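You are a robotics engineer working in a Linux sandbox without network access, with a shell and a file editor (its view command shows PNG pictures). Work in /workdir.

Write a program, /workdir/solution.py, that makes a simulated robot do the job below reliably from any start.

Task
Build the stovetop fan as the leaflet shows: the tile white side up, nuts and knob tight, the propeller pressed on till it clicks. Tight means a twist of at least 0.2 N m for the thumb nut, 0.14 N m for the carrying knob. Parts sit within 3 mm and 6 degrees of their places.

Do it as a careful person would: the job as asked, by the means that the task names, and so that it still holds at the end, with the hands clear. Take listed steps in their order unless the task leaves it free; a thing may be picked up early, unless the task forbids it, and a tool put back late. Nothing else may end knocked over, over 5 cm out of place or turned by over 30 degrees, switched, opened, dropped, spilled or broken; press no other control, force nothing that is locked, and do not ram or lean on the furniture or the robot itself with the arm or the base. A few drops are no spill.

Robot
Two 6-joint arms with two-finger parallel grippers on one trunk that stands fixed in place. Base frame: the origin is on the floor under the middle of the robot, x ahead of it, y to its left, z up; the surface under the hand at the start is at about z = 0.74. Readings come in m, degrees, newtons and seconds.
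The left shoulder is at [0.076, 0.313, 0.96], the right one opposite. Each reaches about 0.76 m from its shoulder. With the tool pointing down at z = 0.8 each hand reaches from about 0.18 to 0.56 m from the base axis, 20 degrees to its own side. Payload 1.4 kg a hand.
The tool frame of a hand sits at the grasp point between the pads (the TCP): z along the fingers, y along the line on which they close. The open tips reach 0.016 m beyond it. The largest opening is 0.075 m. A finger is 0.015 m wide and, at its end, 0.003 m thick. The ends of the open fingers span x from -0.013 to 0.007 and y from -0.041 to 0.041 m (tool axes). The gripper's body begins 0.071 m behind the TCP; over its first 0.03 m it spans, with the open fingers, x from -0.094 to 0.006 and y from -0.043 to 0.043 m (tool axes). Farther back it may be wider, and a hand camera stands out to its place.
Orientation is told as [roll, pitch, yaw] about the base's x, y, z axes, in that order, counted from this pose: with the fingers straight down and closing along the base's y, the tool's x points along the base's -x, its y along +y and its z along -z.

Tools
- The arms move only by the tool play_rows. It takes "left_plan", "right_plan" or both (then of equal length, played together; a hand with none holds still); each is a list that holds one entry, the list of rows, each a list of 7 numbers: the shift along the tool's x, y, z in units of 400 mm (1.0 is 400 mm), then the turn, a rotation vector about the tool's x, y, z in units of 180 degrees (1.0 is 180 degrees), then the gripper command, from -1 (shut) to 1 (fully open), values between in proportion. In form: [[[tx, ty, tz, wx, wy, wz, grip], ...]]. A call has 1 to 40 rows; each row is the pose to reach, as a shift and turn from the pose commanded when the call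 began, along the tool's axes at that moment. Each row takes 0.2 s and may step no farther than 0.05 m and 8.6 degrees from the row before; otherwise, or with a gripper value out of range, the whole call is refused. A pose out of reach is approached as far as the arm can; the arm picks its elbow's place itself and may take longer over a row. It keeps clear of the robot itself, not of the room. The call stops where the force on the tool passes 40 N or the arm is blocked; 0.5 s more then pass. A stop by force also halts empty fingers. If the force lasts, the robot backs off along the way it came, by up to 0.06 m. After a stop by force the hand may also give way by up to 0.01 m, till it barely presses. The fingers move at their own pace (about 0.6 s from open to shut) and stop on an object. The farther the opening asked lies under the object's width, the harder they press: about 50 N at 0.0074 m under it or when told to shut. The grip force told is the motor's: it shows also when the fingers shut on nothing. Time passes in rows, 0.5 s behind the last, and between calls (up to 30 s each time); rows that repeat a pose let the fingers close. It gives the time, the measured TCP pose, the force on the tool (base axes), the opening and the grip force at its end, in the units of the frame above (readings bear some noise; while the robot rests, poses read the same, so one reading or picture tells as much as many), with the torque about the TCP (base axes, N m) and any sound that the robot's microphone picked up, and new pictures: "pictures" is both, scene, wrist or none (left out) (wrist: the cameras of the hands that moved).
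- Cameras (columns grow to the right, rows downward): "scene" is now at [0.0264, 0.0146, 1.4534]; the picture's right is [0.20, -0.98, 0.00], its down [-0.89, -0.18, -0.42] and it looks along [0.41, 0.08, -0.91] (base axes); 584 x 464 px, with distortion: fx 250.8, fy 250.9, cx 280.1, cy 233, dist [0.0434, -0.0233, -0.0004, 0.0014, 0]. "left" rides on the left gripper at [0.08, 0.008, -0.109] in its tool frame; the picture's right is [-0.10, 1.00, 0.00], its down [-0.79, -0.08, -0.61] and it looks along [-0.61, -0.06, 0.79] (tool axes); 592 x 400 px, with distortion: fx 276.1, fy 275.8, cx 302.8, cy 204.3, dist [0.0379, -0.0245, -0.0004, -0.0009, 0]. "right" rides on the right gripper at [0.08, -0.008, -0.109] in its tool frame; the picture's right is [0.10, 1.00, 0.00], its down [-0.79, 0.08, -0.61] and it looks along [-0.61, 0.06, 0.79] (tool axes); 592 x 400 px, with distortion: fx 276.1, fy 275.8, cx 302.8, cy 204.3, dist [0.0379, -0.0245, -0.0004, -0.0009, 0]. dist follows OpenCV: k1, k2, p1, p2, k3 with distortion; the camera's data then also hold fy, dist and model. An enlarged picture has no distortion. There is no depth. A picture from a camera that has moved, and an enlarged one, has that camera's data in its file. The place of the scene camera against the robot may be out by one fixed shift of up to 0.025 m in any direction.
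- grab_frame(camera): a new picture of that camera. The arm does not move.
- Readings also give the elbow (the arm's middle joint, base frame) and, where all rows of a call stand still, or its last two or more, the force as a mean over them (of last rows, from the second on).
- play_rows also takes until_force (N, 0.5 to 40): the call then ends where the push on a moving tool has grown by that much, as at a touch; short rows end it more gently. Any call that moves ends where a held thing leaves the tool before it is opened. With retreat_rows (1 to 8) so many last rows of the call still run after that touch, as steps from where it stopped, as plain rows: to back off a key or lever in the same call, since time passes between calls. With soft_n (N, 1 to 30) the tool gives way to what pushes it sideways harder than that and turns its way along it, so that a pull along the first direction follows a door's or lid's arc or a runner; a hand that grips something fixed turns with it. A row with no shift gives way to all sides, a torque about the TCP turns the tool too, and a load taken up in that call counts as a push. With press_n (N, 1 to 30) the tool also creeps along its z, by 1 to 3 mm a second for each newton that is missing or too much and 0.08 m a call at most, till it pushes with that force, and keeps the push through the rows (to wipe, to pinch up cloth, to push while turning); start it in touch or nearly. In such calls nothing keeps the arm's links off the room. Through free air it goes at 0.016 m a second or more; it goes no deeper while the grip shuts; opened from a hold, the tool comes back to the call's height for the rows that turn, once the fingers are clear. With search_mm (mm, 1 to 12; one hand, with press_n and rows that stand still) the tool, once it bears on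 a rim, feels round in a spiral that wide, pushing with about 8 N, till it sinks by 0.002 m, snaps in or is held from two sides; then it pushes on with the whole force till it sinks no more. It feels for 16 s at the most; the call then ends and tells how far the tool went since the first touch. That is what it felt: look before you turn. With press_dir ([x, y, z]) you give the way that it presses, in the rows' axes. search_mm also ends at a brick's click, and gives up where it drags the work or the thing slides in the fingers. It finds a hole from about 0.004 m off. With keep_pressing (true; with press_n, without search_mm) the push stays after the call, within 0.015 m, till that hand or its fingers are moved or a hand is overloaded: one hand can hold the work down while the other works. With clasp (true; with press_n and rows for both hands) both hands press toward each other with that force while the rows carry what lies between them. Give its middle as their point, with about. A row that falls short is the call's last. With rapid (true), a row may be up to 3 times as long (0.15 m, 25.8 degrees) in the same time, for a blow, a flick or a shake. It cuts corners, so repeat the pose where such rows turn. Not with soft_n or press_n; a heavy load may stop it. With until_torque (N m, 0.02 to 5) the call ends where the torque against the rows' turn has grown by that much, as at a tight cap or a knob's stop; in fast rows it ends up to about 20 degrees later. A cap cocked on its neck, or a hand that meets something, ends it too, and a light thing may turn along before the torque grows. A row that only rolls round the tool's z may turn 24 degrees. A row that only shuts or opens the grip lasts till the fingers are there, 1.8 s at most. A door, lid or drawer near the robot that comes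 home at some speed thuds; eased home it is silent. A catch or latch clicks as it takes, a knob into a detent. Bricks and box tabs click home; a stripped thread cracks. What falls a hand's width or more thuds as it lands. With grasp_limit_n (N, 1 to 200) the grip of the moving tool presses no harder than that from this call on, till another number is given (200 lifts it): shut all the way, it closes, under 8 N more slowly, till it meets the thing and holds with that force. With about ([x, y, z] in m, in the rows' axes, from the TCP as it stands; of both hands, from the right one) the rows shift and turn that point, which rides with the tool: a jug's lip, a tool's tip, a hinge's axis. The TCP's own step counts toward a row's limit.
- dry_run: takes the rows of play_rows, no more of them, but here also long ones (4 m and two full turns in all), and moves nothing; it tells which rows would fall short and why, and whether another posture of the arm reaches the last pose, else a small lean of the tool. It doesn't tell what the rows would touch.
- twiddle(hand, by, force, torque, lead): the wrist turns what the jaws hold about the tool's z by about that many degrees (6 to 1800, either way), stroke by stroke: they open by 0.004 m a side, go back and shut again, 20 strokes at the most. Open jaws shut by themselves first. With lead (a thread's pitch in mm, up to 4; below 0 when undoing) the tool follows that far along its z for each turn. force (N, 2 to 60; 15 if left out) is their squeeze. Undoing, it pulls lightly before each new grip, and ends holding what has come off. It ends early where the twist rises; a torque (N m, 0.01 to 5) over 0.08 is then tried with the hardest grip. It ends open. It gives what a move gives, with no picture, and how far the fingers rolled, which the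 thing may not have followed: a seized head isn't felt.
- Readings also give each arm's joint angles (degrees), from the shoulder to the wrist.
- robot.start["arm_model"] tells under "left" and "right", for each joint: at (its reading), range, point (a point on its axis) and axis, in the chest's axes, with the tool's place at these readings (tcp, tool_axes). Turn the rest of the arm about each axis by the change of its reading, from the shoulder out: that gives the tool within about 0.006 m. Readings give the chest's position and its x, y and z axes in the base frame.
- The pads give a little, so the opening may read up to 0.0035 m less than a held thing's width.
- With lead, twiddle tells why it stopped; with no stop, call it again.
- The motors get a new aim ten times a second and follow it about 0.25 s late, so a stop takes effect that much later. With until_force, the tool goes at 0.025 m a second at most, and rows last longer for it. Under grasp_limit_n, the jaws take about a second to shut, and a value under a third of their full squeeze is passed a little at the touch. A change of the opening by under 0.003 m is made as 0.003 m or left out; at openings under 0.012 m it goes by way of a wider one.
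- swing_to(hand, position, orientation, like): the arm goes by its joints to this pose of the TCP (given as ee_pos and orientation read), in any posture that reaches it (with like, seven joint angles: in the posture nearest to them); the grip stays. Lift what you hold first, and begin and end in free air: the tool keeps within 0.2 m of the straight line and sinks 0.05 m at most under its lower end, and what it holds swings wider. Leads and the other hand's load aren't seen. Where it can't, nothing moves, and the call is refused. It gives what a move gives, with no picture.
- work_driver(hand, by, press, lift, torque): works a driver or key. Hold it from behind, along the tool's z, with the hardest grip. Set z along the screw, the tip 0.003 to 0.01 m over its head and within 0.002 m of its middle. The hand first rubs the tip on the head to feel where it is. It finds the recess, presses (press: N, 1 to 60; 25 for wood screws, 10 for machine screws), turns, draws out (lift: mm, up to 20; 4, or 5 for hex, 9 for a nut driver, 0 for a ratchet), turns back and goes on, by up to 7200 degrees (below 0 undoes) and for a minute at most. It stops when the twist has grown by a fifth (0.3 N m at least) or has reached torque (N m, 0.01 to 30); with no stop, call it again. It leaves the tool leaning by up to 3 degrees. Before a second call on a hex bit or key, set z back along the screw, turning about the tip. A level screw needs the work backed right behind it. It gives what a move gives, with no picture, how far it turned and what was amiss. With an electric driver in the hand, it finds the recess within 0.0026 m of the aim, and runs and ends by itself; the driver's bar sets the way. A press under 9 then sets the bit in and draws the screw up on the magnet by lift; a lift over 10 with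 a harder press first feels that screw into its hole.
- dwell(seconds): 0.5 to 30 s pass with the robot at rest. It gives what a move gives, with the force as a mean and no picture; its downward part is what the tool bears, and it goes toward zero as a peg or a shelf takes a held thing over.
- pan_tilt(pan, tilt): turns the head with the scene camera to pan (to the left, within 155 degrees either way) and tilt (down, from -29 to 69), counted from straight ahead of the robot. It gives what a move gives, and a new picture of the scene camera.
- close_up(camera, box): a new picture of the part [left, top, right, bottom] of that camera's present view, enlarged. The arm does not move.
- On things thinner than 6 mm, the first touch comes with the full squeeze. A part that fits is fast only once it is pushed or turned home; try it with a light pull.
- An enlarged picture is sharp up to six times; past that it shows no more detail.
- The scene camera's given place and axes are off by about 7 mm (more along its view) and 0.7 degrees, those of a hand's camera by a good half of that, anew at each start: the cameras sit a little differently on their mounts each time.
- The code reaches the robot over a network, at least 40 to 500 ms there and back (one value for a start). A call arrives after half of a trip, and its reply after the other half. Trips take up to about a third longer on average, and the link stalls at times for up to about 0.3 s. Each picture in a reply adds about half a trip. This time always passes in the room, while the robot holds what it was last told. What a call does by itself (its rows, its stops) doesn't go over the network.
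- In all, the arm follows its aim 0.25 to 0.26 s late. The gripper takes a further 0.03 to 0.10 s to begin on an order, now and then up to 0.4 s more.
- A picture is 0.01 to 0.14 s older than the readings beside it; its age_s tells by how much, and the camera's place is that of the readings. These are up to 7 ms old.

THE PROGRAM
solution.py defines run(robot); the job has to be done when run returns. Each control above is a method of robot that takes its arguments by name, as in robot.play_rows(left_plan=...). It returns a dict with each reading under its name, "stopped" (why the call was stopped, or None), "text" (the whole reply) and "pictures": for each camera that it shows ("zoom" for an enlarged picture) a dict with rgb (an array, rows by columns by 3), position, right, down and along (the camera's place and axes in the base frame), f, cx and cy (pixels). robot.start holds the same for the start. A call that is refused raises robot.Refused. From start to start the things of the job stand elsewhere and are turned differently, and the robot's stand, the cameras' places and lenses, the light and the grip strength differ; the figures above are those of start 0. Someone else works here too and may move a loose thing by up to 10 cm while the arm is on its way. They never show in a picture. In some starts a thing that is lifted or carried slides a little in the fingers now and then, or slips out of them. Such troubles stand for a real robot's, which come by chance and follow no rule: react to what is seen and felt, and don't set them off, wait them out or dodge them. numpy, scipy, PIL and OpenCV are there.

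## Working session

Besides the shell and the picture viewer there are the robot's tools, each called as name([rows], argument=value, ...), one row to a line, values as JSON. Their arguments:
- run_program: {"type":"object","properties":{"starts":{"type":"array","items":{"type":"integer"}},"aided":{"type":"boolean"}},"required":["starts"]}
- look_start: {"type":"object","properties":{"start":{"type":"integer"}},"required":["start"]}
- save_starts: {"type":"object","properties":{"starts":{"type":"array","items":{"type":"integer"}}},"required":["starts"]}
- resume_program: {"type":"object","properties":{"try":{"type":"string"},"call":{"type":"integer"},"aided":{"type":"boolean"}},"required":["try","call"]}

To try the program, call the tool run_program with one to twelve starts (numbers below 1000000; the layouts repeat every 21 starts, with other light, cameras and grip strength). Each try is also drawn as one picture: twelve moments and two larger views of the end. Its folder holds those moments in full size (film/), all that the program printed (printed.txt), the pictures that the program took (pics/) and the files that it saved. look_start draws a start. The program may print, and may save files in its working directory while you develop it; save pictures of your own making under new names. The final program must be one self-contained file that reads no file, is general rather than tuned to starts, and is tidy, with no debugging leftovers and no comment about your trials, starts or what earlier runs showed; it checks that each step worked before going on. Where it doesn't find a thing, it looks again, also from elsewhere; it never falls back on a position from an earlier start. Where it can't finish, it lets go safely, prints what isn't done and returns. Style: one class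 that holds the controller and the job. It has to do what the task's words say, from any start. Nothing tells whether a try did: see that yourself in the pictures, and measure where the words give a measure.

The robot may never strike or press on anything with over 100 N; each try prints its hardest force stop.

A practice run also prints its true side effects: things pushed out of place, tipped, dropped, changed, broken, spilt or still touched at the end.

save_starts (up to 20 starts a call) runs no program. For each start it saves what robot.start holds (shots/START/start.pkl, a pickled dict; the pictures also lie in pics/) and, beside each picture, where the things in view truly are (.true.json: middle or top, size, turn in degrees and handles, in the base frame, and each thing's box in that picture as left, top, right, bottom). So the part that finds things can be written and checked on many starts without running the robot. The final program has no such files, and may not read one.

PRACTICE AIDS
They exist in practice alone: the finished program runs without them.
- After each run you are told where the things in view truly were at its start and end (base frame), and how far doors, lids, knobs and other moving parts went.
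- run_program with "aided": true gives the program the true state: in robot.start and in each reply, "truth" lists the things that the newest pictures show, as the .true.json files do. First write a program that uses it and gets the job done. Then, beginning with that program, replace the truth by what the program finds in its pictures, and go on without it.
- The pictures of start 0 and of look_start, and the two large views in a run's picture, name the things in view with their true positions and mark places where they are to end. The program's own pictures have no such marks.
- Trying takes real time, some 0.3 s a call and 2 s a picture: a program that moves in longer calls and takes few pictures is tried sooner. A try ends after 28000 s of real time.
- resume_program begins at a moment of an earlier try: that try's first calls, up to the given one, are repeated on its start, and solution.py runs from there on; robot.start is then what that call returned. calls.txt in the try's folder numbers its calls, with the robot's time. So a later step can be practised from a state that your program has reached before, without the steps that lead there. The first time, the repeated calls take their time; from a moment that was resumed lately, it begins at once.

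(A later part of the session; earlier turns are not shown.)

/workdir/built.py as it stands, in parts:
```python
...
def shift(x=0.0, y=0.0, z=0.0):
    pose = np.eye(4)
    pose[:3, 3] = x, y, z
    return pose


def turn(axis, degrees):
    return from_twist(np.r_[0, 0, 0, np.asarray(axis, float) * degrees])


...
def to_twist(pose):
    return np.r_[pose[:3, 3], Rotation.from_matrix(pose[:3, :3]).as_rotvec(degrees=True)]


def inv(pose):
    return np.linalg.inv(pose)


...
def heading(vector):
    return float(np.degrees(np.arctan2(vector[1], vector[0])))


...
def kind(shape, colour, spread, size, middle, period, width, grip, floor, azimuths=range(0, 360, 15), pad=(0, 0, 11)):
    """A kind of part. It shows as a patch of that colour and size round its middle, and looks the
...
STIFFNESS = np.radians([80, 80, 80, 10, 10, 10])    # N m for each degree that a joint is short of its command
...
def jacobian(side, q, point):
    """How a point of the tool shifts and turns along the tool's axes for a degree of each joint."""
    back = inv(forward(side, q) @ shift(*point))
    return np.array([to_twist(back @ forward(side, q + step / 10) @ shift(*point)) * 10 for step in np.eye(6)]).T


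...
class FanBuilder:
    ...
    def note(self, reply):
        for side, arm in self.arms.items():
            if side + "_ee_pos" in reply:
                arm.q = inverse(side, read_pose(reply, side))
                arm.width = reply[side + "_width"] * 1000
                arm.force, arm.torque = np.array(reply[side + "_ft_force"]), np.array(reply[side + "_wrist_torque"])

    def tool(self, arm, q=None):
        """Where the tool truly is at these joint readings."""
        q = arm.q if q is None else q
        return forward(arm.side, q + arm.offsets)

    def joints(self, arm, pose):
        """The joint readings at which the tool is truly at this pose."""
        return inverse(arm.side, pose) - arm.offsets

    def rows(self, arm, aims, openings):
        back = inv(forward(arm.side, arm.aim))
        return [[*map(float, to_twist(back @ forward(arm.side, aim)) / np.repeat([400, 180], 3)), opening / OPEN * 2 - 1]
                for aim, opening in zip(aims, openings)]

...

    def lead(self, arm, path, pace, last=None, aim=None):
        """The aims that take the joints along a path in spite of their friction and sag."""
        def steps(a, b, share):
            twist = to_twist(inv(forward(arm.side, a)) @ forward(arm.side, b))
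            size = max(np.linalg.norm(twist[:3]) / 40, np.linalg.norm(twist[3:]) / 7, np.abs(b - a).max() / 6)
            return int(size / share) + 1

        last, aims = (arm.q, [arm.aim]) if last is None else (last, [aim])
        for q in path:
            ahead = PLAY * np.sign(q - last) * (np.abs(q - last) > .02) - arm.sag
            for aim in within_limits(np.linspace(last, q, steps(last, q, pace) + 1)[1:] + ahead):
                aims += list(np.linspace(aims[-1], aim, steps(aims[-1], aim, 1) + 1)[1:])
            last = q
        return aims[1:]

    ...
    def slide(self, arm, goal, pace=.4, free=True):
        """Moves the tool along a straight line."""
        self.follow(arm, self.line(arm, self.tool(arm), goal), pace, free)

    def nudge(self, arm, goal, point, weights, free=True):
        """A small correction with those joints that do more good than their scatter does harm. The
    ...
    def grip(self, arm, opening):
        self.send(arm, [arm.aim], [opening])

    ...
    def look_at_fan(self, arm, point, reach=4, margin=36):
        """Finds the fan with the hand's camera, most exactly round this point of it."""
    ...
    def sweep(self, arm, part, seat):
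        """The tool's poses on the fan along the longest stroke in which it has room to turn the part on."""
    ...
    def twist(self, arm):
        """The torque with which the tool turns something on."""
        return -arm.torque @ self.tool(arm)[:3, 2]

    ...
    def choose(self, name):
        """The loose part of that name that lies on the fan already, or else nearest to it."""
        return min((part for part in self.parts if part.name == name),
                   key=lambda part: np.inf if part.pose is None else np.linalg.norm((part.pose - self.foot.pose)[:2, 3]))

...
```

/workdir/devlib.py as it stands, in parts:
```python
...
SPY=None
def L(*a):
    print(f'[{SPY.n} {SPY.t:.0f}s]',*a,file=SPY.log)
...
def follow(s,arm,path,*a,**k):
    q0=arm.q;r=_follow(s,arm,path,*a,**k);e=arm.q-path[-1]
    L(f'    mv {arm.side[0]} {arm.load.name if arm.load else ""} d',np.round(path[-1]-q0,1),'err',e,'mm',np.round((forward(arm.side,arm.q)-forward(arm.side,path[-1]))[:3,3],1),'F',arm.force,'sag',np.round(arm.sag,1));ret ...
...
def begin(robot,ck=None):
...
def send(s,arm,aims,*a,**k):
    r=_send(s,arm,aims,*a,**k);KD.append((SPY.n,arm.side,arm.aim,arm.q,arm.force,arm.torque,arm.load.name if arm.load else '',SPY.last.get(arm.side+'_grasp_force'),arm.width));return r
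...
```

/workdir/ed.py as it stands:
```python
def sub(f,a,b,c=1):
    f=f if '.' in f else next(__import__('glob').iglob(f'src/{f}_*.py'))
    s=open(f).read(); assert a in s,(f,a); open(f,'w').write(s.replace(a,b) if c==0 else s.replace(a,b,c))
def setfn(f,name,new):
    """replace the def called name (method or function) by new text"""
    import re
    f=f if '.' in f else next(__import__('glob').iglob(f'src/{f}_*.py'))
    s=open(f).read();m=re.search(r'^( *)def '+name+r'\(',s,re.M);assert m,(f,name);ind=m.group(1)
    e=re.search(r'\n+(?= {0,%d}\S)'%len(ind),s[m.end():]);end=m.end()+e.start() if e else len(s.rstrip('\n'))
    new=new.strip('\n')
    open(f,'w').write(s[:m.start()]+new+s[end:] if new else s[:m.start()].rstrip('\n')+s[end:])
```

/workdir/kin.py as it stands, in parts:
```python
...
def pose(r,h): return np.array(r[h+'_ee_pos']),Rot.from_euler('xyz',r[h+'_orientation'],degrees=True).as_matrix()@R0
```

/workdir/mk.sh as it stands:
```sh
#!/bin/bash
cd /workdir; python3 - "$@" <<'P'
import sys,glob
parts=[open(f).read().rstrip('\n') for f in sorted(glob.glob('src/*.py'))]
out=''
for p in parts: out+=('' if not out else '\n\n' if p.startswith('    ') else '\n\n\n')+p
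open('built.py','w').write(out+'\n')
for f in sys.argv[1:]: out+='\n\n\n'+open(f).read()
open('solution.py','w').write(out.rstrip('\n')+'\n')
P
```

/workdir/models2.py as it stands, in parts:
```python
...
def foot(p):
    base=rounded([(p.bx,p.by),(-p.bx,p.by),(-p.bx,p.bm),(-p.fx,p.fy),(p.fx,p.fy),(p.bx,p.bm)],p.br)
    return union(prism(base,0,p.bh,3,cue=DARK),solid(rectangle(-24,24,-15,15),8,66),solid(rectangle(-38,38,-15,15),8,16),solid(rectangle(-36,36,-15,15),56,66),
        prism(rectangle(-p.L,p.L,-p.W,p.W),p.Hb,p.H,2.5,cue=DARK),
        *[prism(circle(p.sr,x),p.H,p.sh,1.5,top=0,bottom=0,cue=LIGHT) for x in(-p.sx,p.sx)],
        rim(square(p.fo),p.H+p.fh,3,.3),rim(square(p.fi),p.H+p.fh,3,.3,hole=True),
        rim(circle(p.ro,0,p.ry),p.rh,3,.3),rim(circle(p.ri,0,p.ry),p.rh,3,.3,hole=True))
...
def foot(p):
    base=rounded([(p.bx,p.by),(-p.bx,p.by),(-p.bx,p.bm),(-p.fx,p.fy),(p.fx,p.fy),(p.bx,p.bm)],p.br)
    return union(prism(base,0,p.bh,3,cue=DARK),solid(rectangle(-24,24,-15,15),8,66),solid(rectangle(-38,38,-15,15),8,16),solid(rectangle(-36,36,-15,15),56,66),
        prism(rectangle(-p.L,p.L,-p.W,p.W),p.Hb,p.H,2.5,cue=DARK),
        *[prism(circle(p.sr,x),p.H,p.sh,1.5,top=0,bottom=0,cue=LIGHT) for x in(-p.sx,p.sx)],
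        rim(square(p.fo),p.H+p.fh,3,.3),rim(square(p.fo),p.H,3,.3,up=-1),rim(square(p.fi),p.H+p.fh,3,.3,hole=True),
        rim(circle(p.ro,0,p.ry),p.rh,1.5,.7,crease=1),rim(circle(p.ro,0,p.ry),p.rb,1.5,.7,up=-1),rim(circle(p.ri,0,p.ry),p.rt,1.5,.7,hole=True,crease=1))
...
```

```bash
cd /workdir && cat > t.py <<'E'
from ed import *
setfn('k','push','''
    def bearing(self, arm, q, force, point):
        """How far beyond these joint angles the arm must aim to push with that force at a point of its tool."""
        levers = jacobian(arm.side, q + arm.offsets, point)[:3].T * 180 / np.pi / 1000
        return levers @ (force @ self.tool(arm, q)[:3, :3]) / STIFFNESS
''')
E
python3 t.py; cat > dev_c.py <<'E'
@guarded
def run(robot):
    b=begin(robot,'040_start1/end.pkl');b.note(robot.start)
    r=b.rear;f=b.front
    n=b.choose('nut');seat=shift(-60,0,90.6);sw=b.sweep(f,n,seat@shift(z=2))
    def look():
        b.look_at_fan(f,seat[:3,3],4);L('   hand',to_twist(inv(b.foot.pose@sw[-1])@b.tool(f)),'fan',b.foot.pose[:3,3],round(heading(b.foot.pose[:3,0]),1))
    for F,T in ((15,.2),(15,.2),(15,.2),(15,.3),(15,.4),(18,.5),(10,.3),(0,.1),(0,.06)):
        path=[b.joints(f,b.foot.pose@t) for t in sw]
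        b.follow(f,path[::-1] if f.q[5]>path[-2][5] else path[:1],1,False);b.grip(f,0)
        ff=[b.bearing(f,q,-F*Z,n.kind.pad) for q in path]
        res=b.send(f,list(np.linspace(f.aim,f.aim+ff[0],5)[1:]));L('pressed',F,res,f.force,f'{b.twist(f):.2f}')
        aims=b.lead(f,path[1:],1);assert len(aims)==len(path)-1,len(aims)
        aims=[a+x for a,x in zip(aims,ff[1:])]
        L(SPY.dry_run(right_plan=[b.rows(f,aims,[0]*len(aims))])['text'][:200])
        q0=f.q
        res=b.send(f,aims,until_torque=T);L('turned',T,res,'by',(f.q-q0)[5],'F',f.force,f'T {b.twist(f):.2f}','lag',f.aim-f.q)
        if not res: b.send(f,list(np.linspace(f.aim,f.q-f.sag,5)[1:]))
        b.grip(f,35)
        b.slide(f,b.foot.pose@shift(z=20)@sw[-1]);b.look_at_fan(f,seat[:3,3],15)
        b.slide(f,b.foot.pose@sw[-1],.4,False);look()
E
./mk.sh devlib.py dev_c.py
```

```text
(no output)
```

resume_program(try="040_start1", call=689)

```text
start 1: the program ran to its end; ended at 1208 s after 3 calls; force stops 0; side effects: fan nut1 is still touched; picture: runs/041_start1/film.png
truly, at the start (base frame, m): fan foot middle [0.314, -0.025, 0.791], turned -60.0 degrees; round thermometer middle [0.57, -0.135, 0.747], turned -151.0 degrees; thermo tile middle [0.479, 0.093, 0.745], turned -38.0 degrees; finned block middle [0.587, 0.217, 0.79], turned -105.0 degrees; fan motor middle [0.453, -0.207, 0.755], turned -101.0 degrees; insulating spacer middle [0.545, 0.029, 0.745], turned 3.0 degrees; insulating spacer middle [0.477, 0.157, 0.745], turned 69.0 degrees; thumb nut middle [0.508, -0.279, 0.747], turned -176.0 degrees; thumb nut middle [0.381, -0.318, 0.747], turned 40.0 degrees; carrying knob middle [0.672, -0.027, 0.754], turned -23.0 degrees; propeller middle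 [0.539, -0.455, 0.755], turned 47.0 degrees
truly, at the end (base frame, m): fan foot middle [0.305, 0.061, 0.791], turned -16.0 degrees; round thermometer middle [0.295, 0.022, 0.755], turned -111.0 degrees; thermo tile middle [0.309, 0.078, 0.819], turned -15.0 degrees; finned block middle [0.308, 0.075, 0.874], turned -15.0 degrees; fan motor middle [0.453, -0.207, 0.755], turned -101.0 degrees; insulating spacer middle [0.252, 0.094, 0.819], turned -30.0 degrees; thumb nut middle [0.508, -0.279, 0.747], turned -176.0 degrees; thumb nut middle [0.252, 0.094, 0.838], turned 167.0 degrees; carrying knob middle [0.672, -0.027, 0.754], turned -23.0 degrees; propeller middle [0.539, -0.455, 0.755], turned 47.0 degrees
EXC AssertionError(11)
```

```bash
cd /workdir && ./lg 041 330 | tail -70
```

```text
[692 1208s] pressed 15 None [-0.2  0.  13.6] -0.02
[692 1208s] Traceback (most recent call last):
AssertionError: 11
```

```bash
cd /workdir && cat > t.py <<'E'
from ed import *
sub('k','''    def lead(self, arm, path, pace, last=None, aim=None):
        """The aims that take the joints along a path in spite of their friction and sag."""''','''    def lead(self, arm, path, pace, last=None, aim=None, extra=lambda q: 0):
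        """The aims that take the joints along a path in spite of their friction and sag."""''')
sub('k','(np.abs(q - last) > .02) - arm.sag\n','(np.abs(q - last) > .02) - arm.sag + extra(q)\n')
sub('dev_c.py','''        aims=b.lead(f,path[1:],1);assert len(aims)==len(path)-1,len(aims)
        aims=[a+x for a,x in zip(aims,ff[1:])]
''','''        aims=b.lead(f,path[1:],1,path[0],f.aim,lambda q:b.bearing(f,q,-F*Z,n.kind.pad))
''')
E
python3 t.py; ./mk.sh devlib.py dev_c.py
```

```text
(no output)
```

resume_program(try="040_start1", call=689)

```text
start 1: the program ran to its end; ended at 1392 s after 115 calls; force stops 0; side effects: none; picture: runs/042_start1/film.png
truly, at the start (base frame, m): fan foot middle [0.314, -0.025, 0.791], turned -60.0 degrees; round thermometer middle [0.57, -0.135, 0.747], turned -151.0 degrees; thermo tile middle [0.479, 0.093, 0.745], turned -38.0 degrees; finned block middle [0.587, 0.217, 0.79], turned -105.0 degrees; fan motor middle [0.453, -0.207, 0.755], turned -101.0 degrees; insulating spacer middle [0.545, 0.029, 0.745], turned 3.0 degrees; insulating spacer middle [0.477, 0.157, 0.745], turned 69.0 degrees; thumb nut middle [0.508, -0.279, 0.747], turned -176.0 degrees; thumb nut middle [0.381, -0.318, 0.747], turned 40.0 degrees; carrying knob middle [0.672, -0.027, 0.754], turned -23.0 degrees; propeller middle [0.539, -0.455, 0.755], turned 47.0 degrees
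truly, at the end (base frame, m): fan foot middle [0.305, 0.055, 0.791], turned -16.0 degrees; round thermometer middle [0.294, 0.017, 0.755], turned -112.0 degrees; finned block middle [0.309, 0.069, 0.874], turned -16.0 degrees; thumb nut middle [0.508, -0.279, 0.747], turned -176.0 degrees; thumb nut middle [0.253, 0.09, 0.838], turned 151.0 degrees; carrying knob middle [0.672, -0.027, 0.754], turned -23.0 degrees; propeller middle [0.539, -0.455, 0.755], turned 47.0 degrees
```

```bash
cd /workdir && ./lg 042 330 | tail -70
```

```text
[692 1208s] pressed 15 None [-0.3 -0.3 12.7] -0.02
[693 1208s] right hand would fall short: row 2, 3, 4, 5, 6, 7, 8, 9, 10 (row 2: the arm would meet the robot's body; short by 0.003 m and 7.0 degrees; another posture of the arm reaches the last pose)
[695 1211s] turned 0.2 out of reach by 1.7417293002622358 F [-1.1 -0.7  1.8] T 0.05 lag [ 0.07  0.18  0.31  0.04 -0.37 -0.1 ]
[702 1222s]    hand [-0.61 -1.18 -2.99  0.34 -0.19  0.15] fan [303.58  71.95 744.27] -16.7
[705 1229s] pressed 15 None [ 0.   0.3 10.1] -0.02
[706 1229s] right hand would fall short: row 2, 3, 4, 5, 6, 7, 8, 9, 10 (row 2: the arm would meet the robot's body; short by 0.003 m and 6.0 degrees; another posture of the arm reaches the last pose)
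[708 1232s] turned 0.2 out of reach by 2.743100198379551 F [0.2 0.9 2.9] T 0.01 lag [ 0.13  0.11  0.47 -0.16 -0.39 -0.15]
[715 1243s]    hand [-0.1   0.05  1.3  -0.1   0.08 -0.02] fan [303.82  72.32 744.37] -16.4
[718 1251s] pressed 15 None [-1.  -2.5 11.2] 0.04
[719 1251s] right hand would fall short: row 2, 3, 4, 5, 6, 7, 8, 9, 10 (row 2: the arm would meet the robot's body; short by 0.003 m and 7.0 degrees; another posture of the arm reaches the last pose)
[721 1253s] turned 0.2 out of reach by 1.3934282175324597 F [-0.9 -2.4  2.7] T 0.02 lag [ 0.17  0.31  0.05  0.17 -0.36 -0.11]
[728 1264s]    hand [-0.96 -1.39  1.17  0.05  0.15  0.17] fan [303.92  72.22 744.54] -16.1
[731 1272s] pressed 15 None [-1.2 -0.3 11.2] 0.01
[732 1272s] right hand would fall short: row 2, 3, 4, 5, 6, 7, 8, 9, 10 (row 2: the arm would meet the robot's body; short by 0.003 m and 7.0 degrees; another posture of the arm reaches the last pose)
[734 1274s] turned 0.3 out of reach by 2.2268204216651526 F [-1.3  0.   2.2] T 0.09 lag [ 0.12  0.09  0.47 -0.12 -0.38 -0.15]
[741 1286s]    hand [ 0.33  0.61  0.71 -0.09  0.08  0.08] fan [303.6   71.48 744.78] -16.1
[744 1293s] pressed 15 None [ 0.2 -2.4  9.9] 0.02
[745 1293s] right hand would fall short: row 2, 3, 4, 5, 6, 7, 8, 9, 10 (row 2: the arm would meet the robot's body; short by 0.003 m and 6.0 degrees; another posture of the arm reaches the last pose)
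[747 1296s] turned 0.4 out of reach by 2.6391289139465925 F [ 0.5 -0.9  2.1] T 0.04 lag [ 0.11  0.15  0.35 -0.06 -0.49 -0.26]
[754 1307s]    hand [-0.38  0.93  0.12 -0.25  0.21  0.19] fan [303.16  71.86 744.67] -15.8
[758 1316s] pressed 18 out of reach [-0.7 -0.1  2.4] -0.06
[759 1316s] right hand would fall short: row 2, 3, 4, 5, 6, 7, 8, 9, 10, 11 (row 2: the arm would meet the robot's body; short by 0.015 m and 3.0 degrees; no clear posture reaches the last pose from here; it does
[761 1318s] turned 0.5 out of reach by 1.7951093990117357 F [-0.7 -0.2  2.7] T 0.04 lag [ 0.15  0.2   0.23  0.   -0.37 -0.12]
[768 1329s]    hand [ 1.09  1.65  0.77 -0.29  0.18 -0.14] fan [302.95  71.44 744.9 ] -15.7
[771 1337s] pressed 10 None [-0.2  1.7  9. ] -0.08
[772 1337s] every row is in reach
[773 1338s] play_rows {'until_torque': 0.3} -> stopped in row 4 (right hand): the torque grew by the amount asked; the commanded pose is now the measured one
[773 1338s] turned 0.3 stopped in row 4 (right hand): the torque grew by the amount asked; the commanded pose is now the measured one by 5.910577406666036 F [0.6 3.5 2.7] T -0.30 lag [0. 0. 0. 0. 0. 0.]
[780 1350s]    hand [-1.31 -0.18  2.41 -0.3  -0.15 -1.99] fan [301.98  70.8  744.58] -15.1
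[783 1357s] pressed 0 None [-0.4  0.5 -0.7] -0.06
[784 1357s] every row is in reach
[785 1359s] play_rows {'until_torque': 0.1} -> stopped in row 3 (right hand): the torque grew by the amount asked; the commanded pose is now the measured one
[785 1359s] turned 0.1 stopped in row 3 (right hand): the torque grew by the amount asked; the commanded pose is now the measured one by 3.351333083094829 F [1.4 4.3 3.8] T -0.35 lag [0. 0. 0. 0. 0. 0.]
[792 1370s]    hand [-0.84 -0.81 -1.4  -0.   -0.19 -1.72] fan [303.57  68.29 744.4 ] -17.7
[795 1378s] pressed 0 None [-0.8  1.7  1.3] -0.09
[796 1378s] every row is in reach
[797 1380s] play_rows {'until_torque': 0.06} -> stopped in row 3 (right hand): the torque grew by the amount asked; the commanded pose is now the measured one
[797 1380s] turned 0.06 stopped in row 3 (right hand): the torque grew by the amount asked; the commanded pose is now the measured one by 3.036771919574619 F [1.4 2.3 3.1] T -0.35 lag [0. 0. 0. 0. 0. 0.]
[804 1391s]    hand [-1.09 -1.08  2.07 -0.12  0.13 -0.63] fan [303.73  67.46 744.53] -17.1
```

```bash
cd /workdir && cat > dev_c.py <<'E'
@guarded
def run(robot):
    b=begin(robot,'040_start1/end.pkl');b.note(robot.start)
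    r=b.rear;f=b.front
    n=b.choose('nut');seat=shift(-60,0,90.6);sw=b.sweep(f,n,seat@shift(z=2))
    def look():
        b.look_at_fan(f,seat[:3,3],4);return f"hand {to_twist(inv(b.foot.pose@sw[-1])@b.tool(f))} fan {b.foot.pose[:3,3]} {heading(b.foot.pose[:3,0]):.1f}"
    for F in (20,20,10,0,20):
        start=sw[-4]
        b.slide(f,b.foot.pose@start,.4,False);b.look_at_fan(f,seat[:3,3],4);b.nudge(f,b.foot.pose@start,n.kind.pad,np.diag([1,1,1,.5,.5,.2]),False)
        b.grip(f,0);L(look())
        q0=f.q.copy();tool=b.tool(f);extra=lambda q:b.bearing(f,q,-F*Z,n.kind.pad)
        res=b.send(f,list(np.linspace(f.aim,q0-f.sag+extra(q0),5)[1:]));L('pressed',F,res,f.force,f'{b.twist(f):.2f}')
        last=q0
        for k in range(1,11):
            q=b.joints(f,tool@turn(Z,1.2*k))
            res=b.send(f,b.lead(f,[q],1,last,f.aim,extra));last=q
            L(k,res,f'dq6 {(f.q-q0)[5]:.1f} T {b.twist(f):.2f}','F',f.force,'lag',f.aim-f.q,look() if k%2==0 else '',SPY.last.get('sound',''))
            if res: break
        b.send(f,list(np.linspace(f.aim,f.q-f.sag,5)[1:]));L('relaxed',f'T {b.twist(f):.2f}',f.force)
        b.grip(f,35);L(look())
E
./mk.sh devlib.py dev_c.py
```

```text
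(no output)
```

resume_program(try="040_start1", call=689)

```text
start 1: the program ran to its end; ended at 1306 s after 109 calls; force stops 0; side effects: none; picture: runs/043_start1/film.png
truly, at the start (base frame, m): fan foot middle [0.314, -0.025, 0.791], turned -60.0 degrees; round thermometer middle [0.57, -0.135, 0.747], turned -151.0 degrees; thermo tile middle [0.479, 0.093, 0.745], turned -38.0 degrees; finned block middle [0.587, 0.217, 0.79], turned -105.0 degrees; fan motor middle [0.453, -0.207, 0.755], turned -101.0 degrees; insulating spacer middle [0.545, 0.029, 0.745], turned 3.0 degrees; insulating spacer middle [0.477, 0.157, 0.745], turned 69.0 degrees; thumb nut middle [0.508, -0.279, 0.747], turned -176.0 degrees; thumb nut middle [0.381, -0.318, 0.747], turned 40.0 degrees; carrying knob middle [0.672, -0.027, 0.754], turned -23.0 degrees; propeller middle [0.539, -0.455, 0.755], turned 47.0 degrees
truly, at the end (base frame, m): fan foot middle [0.302, 0.058, 0.791], turned -22.0 degrees; round thermometer middle [0.288, 0.021, 0.755], turned -118.0 degrees; finned block middle [0.307, 0.072, 0.874], turned -22.0 degrees; thumb nut middle [0.508, -0.279, 0.747], turned -176.0 degrees; carrying knob middle [0.672, -0.027, 0.754], turned -23.0 degrees; propeller middle [0.539, -0.455, 0.755], turned 47.0 degrees
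```

```bash
cd /workdir && ./lg 043 230 | tail -80
```

```text
[696 1208s] hand [ -0.97  -0.3   -1.74  -0.52   0.31 -14.81] fan [301.82  73.83 744.69] -16.1
[698 1212s] pressed 20 out of reach [-0.1  0.7  4. ] 0.02
[700 1214s] 1 out of reach dq6 0.2 T 0.05 F [-1.3  1.5  3.2] lag [-0.02  0.15  0.4  -0.38 -0.32 -0.01]  
[701 1216s] relaxed T -0.03 [-1.8 -1.7 -1.4]
[704 1217s] hand [ -0.99  -0.41  -1.84  -0.7    0.45 -14.53] fan [302.65  73.21 744.78] -16.4
[711 1224s] hand [ -0.41  -0.33   0.6    0.04   0.34 -12.27] fan [302.9   73.36 745.26] -16.1
[713 1228s] pressed 20 out of reach [-0.4  1.2  3.5] -0.01
[715 1230s] 1 out of reach dq6 0.0 T -0.01 F [-0.3  1.   2.7] lag [-0.06  0.28  0.17 -0.2  -0.37  0.05]  
[716 1232s] relaxed T -0.01 [0.1 0.  0. ]
[719 1233s] hand [ -0.41  -0.37   0.6    0.02   0.35 -12.18] fan [302.82  73.26 744.88] -16.1
[726 1240s] hand [ -0.23  -0.47  -0.38  -0.3    0.26 -14.45] fan [302.26  73.06 745.08] -15.9
[727 1242s] pressed 10 None [0.4 0.9 7.9] 0.03
[728 1243s] 1 None dq6 0.7 T 0.16 F [-1.6 -4.7  8.5] lag [-0.43  3.65  0.89 -0.25 -1.84  1.26]  
[731 1244s] 2 None dq6 1.6 T 0.17 F [-1.4 -5.2  8.6] lag [-0.45  3.63  0.89 -0.37 -1.83  1.54] hand [ -0.18  -0.38  -0.44  -0.67   0.5  -12.95] fan [300.66  72.61 741.78] -16.3 
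[732 1246s] 3 None dq6 2.8 T 0.20 F [-0.8 -5.1  8.4] lag [-0.47  3.54  1.05 -0.55 -1.85  1.43]  
[735 1247s] 4 None dq6 3.3 T 0.19 F [-0.1 -2.7  8.7] lag [-0.51  3.75  0.7  -0.37 -1.91  2.08] hand [ -0.28  -0.47  -0.37  -0.61   0.64 -11.01] fan [300.78  72.44 742.22] -16.2 
[736 1250s] 5 None dq6 4.5 T 0.20 F [-0.2 -1.3 10.4] lag [-0.49  3.71  0.76 -0.46 -1.83  2.  ]  
[739 1250s] 6 None dq6 5.3 T 0.24 F [ 0.1 -2.2  8.7] lag [-0.53  3.95  0.36 -0.19 -1.84  2.36] hand [-0.23 -0.63 -0.2  -0.39  0.67 -8.72] fan [300.32  72.69 741.99] -16.0 
[740 1253s] 7 None dq6 6.9 T 0.21 F [-2.6 -3.5  8.8] lag [-0.5   3.57  0.96 -0.75 -1.84  1.9 ]  
[743 1254s] 8 None dq6 7.4 T 0.25 F [-0.6 -3.1  8.6] lag [-0.54  3.7   0.74 -0.69 -1.85  2.55] hand [-0.13 -0.35 -0.51 -0.42  0.6  -7.04] fan [300.58  72.12 741.64] -16.5 
[744 1256s] 9 None dq6 8.7 T 0.32 F [-2.6 -5.8  9. ] lag [-0.53  3.72  0.66 -0.61 -1.83  2.36]  
[747 1257s] 10 None dq6 9.6 T 0.31 F [-0.8 -3.6  8.4] lag [-0.53  3.76  0.61 -0.65 -1.72  2.66] hand [-0.07 -0.04 -0.85 -0.61  0.57 -4.85] fan [301.14  72.07 741.57] -16.7 
[748 1260s] relaxed T 0.02 [-0.8 -0.4  0.9]
[751 1261s] hand [-0.09  0.   -0.6  -0.62  0.61 -4.47] fan [302.46  73.27 744.97] -16.5
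[758 1268s] hand [ -0.86  -0.27  -3.32  -0.68   0.16 -14.66] fan [302.17  73.78 744.78] -16.5
[759 1271s] pressed 0 None [ 0.6 -0.7 -0.3] 0.03
[760 1272s] 1 None dq6 0.4 T 0.14 F [-2.1 -5.4  0.5] lag [-0.24  1.05 -0.81  0.4   0.1   1.52]  
[763 1273s] 2 None dq6 0.7 T 0.27 F [-2.4 -5.2 -0.4] lag [-0.24  1.24 -1.11  0.57  0.17  2.41] hand [ -0.85  -0.2   -3.36  -0.7    0.15 -14.52] fan [303.03  71.89 744.13] -17.5 
[764 1275s] 3 None dq6 1.2 T 0.32 F [-0.5 -4.3 -0.2] lag [-0.31  1.44 -1.47  0.82  0.08  3.04]  
[767 1276s] 4 None dq6 2.5 T 0.29 F [ 0.3 -3.3  0.4] lag [-0.27  1.14 -1.01  0.64  0.12  2.88] hand [ -0.96  -0.18  -3.26  -0.75   0.19 -13.48] fan [303.46  72.22 744.62] -18.4 
[768 1278s] 5 None dq6 3.8 T 0.36 F [-3.1 -5.4 -0.3] lag [-0.33  1.04 -0.85  0.61  0.03  2.73]  
[771 1280s] 6 None dq6 4.5 T 0.26 F [ 0.  -3.  -0.1] lag [-0.32  1.16 -0.98  0.68  0.06  3.13] hand [ -0.82  -0.27  -3.44  -0.65   0.1  -12.62] fan [303.32  71.29 744.26] -19.7 
[772 1282s] 7 None dq6 5.8 T 0.34 F [-2.2 -5.8 -0.3] lag [-0.33  0.95 -0.63  0.48  0.02  3.02]  
[775 1283s] 8 None dq6 6.9 T 0.34 F [-1.3 -4.7  0.5] lag [-0.33  0.97 -0.73  0.62  0.02  3.02] hand [ -0.9   -0.43  -3.48  -0.34   0.02 -11.86] fan [302.26  69.58 743.95] -21.5 
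[776 1285s] 9 None dq6 8.0 T 0.32 F [ 0.  -3.2 -0.3] lag [-0.33  1.08 -0.9   0.76  0.03  3.12]  
[779 1286s] 10 None dq6 9.2 T 0.34 F [-0.9 -5.1 -0.8] lag [-0.29  1.19 -1.07  0.9   0.02  3.05] hand [ -0.91  -0.29  -3.4   -0.38   0.06 -11.18] fan [302.25  67.85 744.17] -23.1 
[780 1288s] relaxed T 0.07 [-0.2 -1.6  0.1]
[783 1290s] hand [ -0.95  -0.47  -3.41  -0.32   0.06 -10.93] fan [302.26  69.22 744.75] -22.9
[790 1296s] hand [ -0.14  -0.25  -0.77  -0.17  -0.03 -13.42] fan [301.26  69.87 744.8 ] -23.0
[792 1300s] pressed 20 out of reach [-0.3  0.5  2.7] 0.01
[794 1302s] 1 out of reach dq6 -0.0 T 0.04 F [ 1.3 -0.5  3.7] lag [-0.03  0.25  0.29 -0.28 -0.31  0.07]  
[795 1304s] relaxed T 0.05 [ 0.6  1.  -0.7]
[798 1305s] hand [ -0.16  -0.26  -0.67  -0.69   0.32 -13.36] fan [302.28  70.11 745.02] -23.2
```

```bash
cd /workdir && ls && wc -l src/*.py
```

```text
__pycache__
ba.py
ba2.py
ba3.py
ba_f.py
built.py
cal1.py
cal2.py
dev_a.py
dev_b.py
dev_c.py
dev_data.py
dev_nut.py
dev_servo.py
devlib.py
ed.py
feas.py
fl.py
kin.py
lg
mk.sh
mock.py
mock2.py
models2.py
models_cal.py
mont.py
off.py
pics
plot.py
runs
shots
solution.py
src
src_v1
start0
t.py
t2.py
tmp
views.py
   86 src/a_geometry.py
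  142 src/b_shapes.py
  107 src/c_parts.py
  221 src/d_vision.py
   71 src/e_arms.py
   90 src/f_gripper.py
  195 src/k_motion.py
  167 src/l_looking.py
  170 src/m_handling.py
  186 src/n_fitting.py
   59 src/o_screwing.py
   33 src/p_job.py
 1527 total
```

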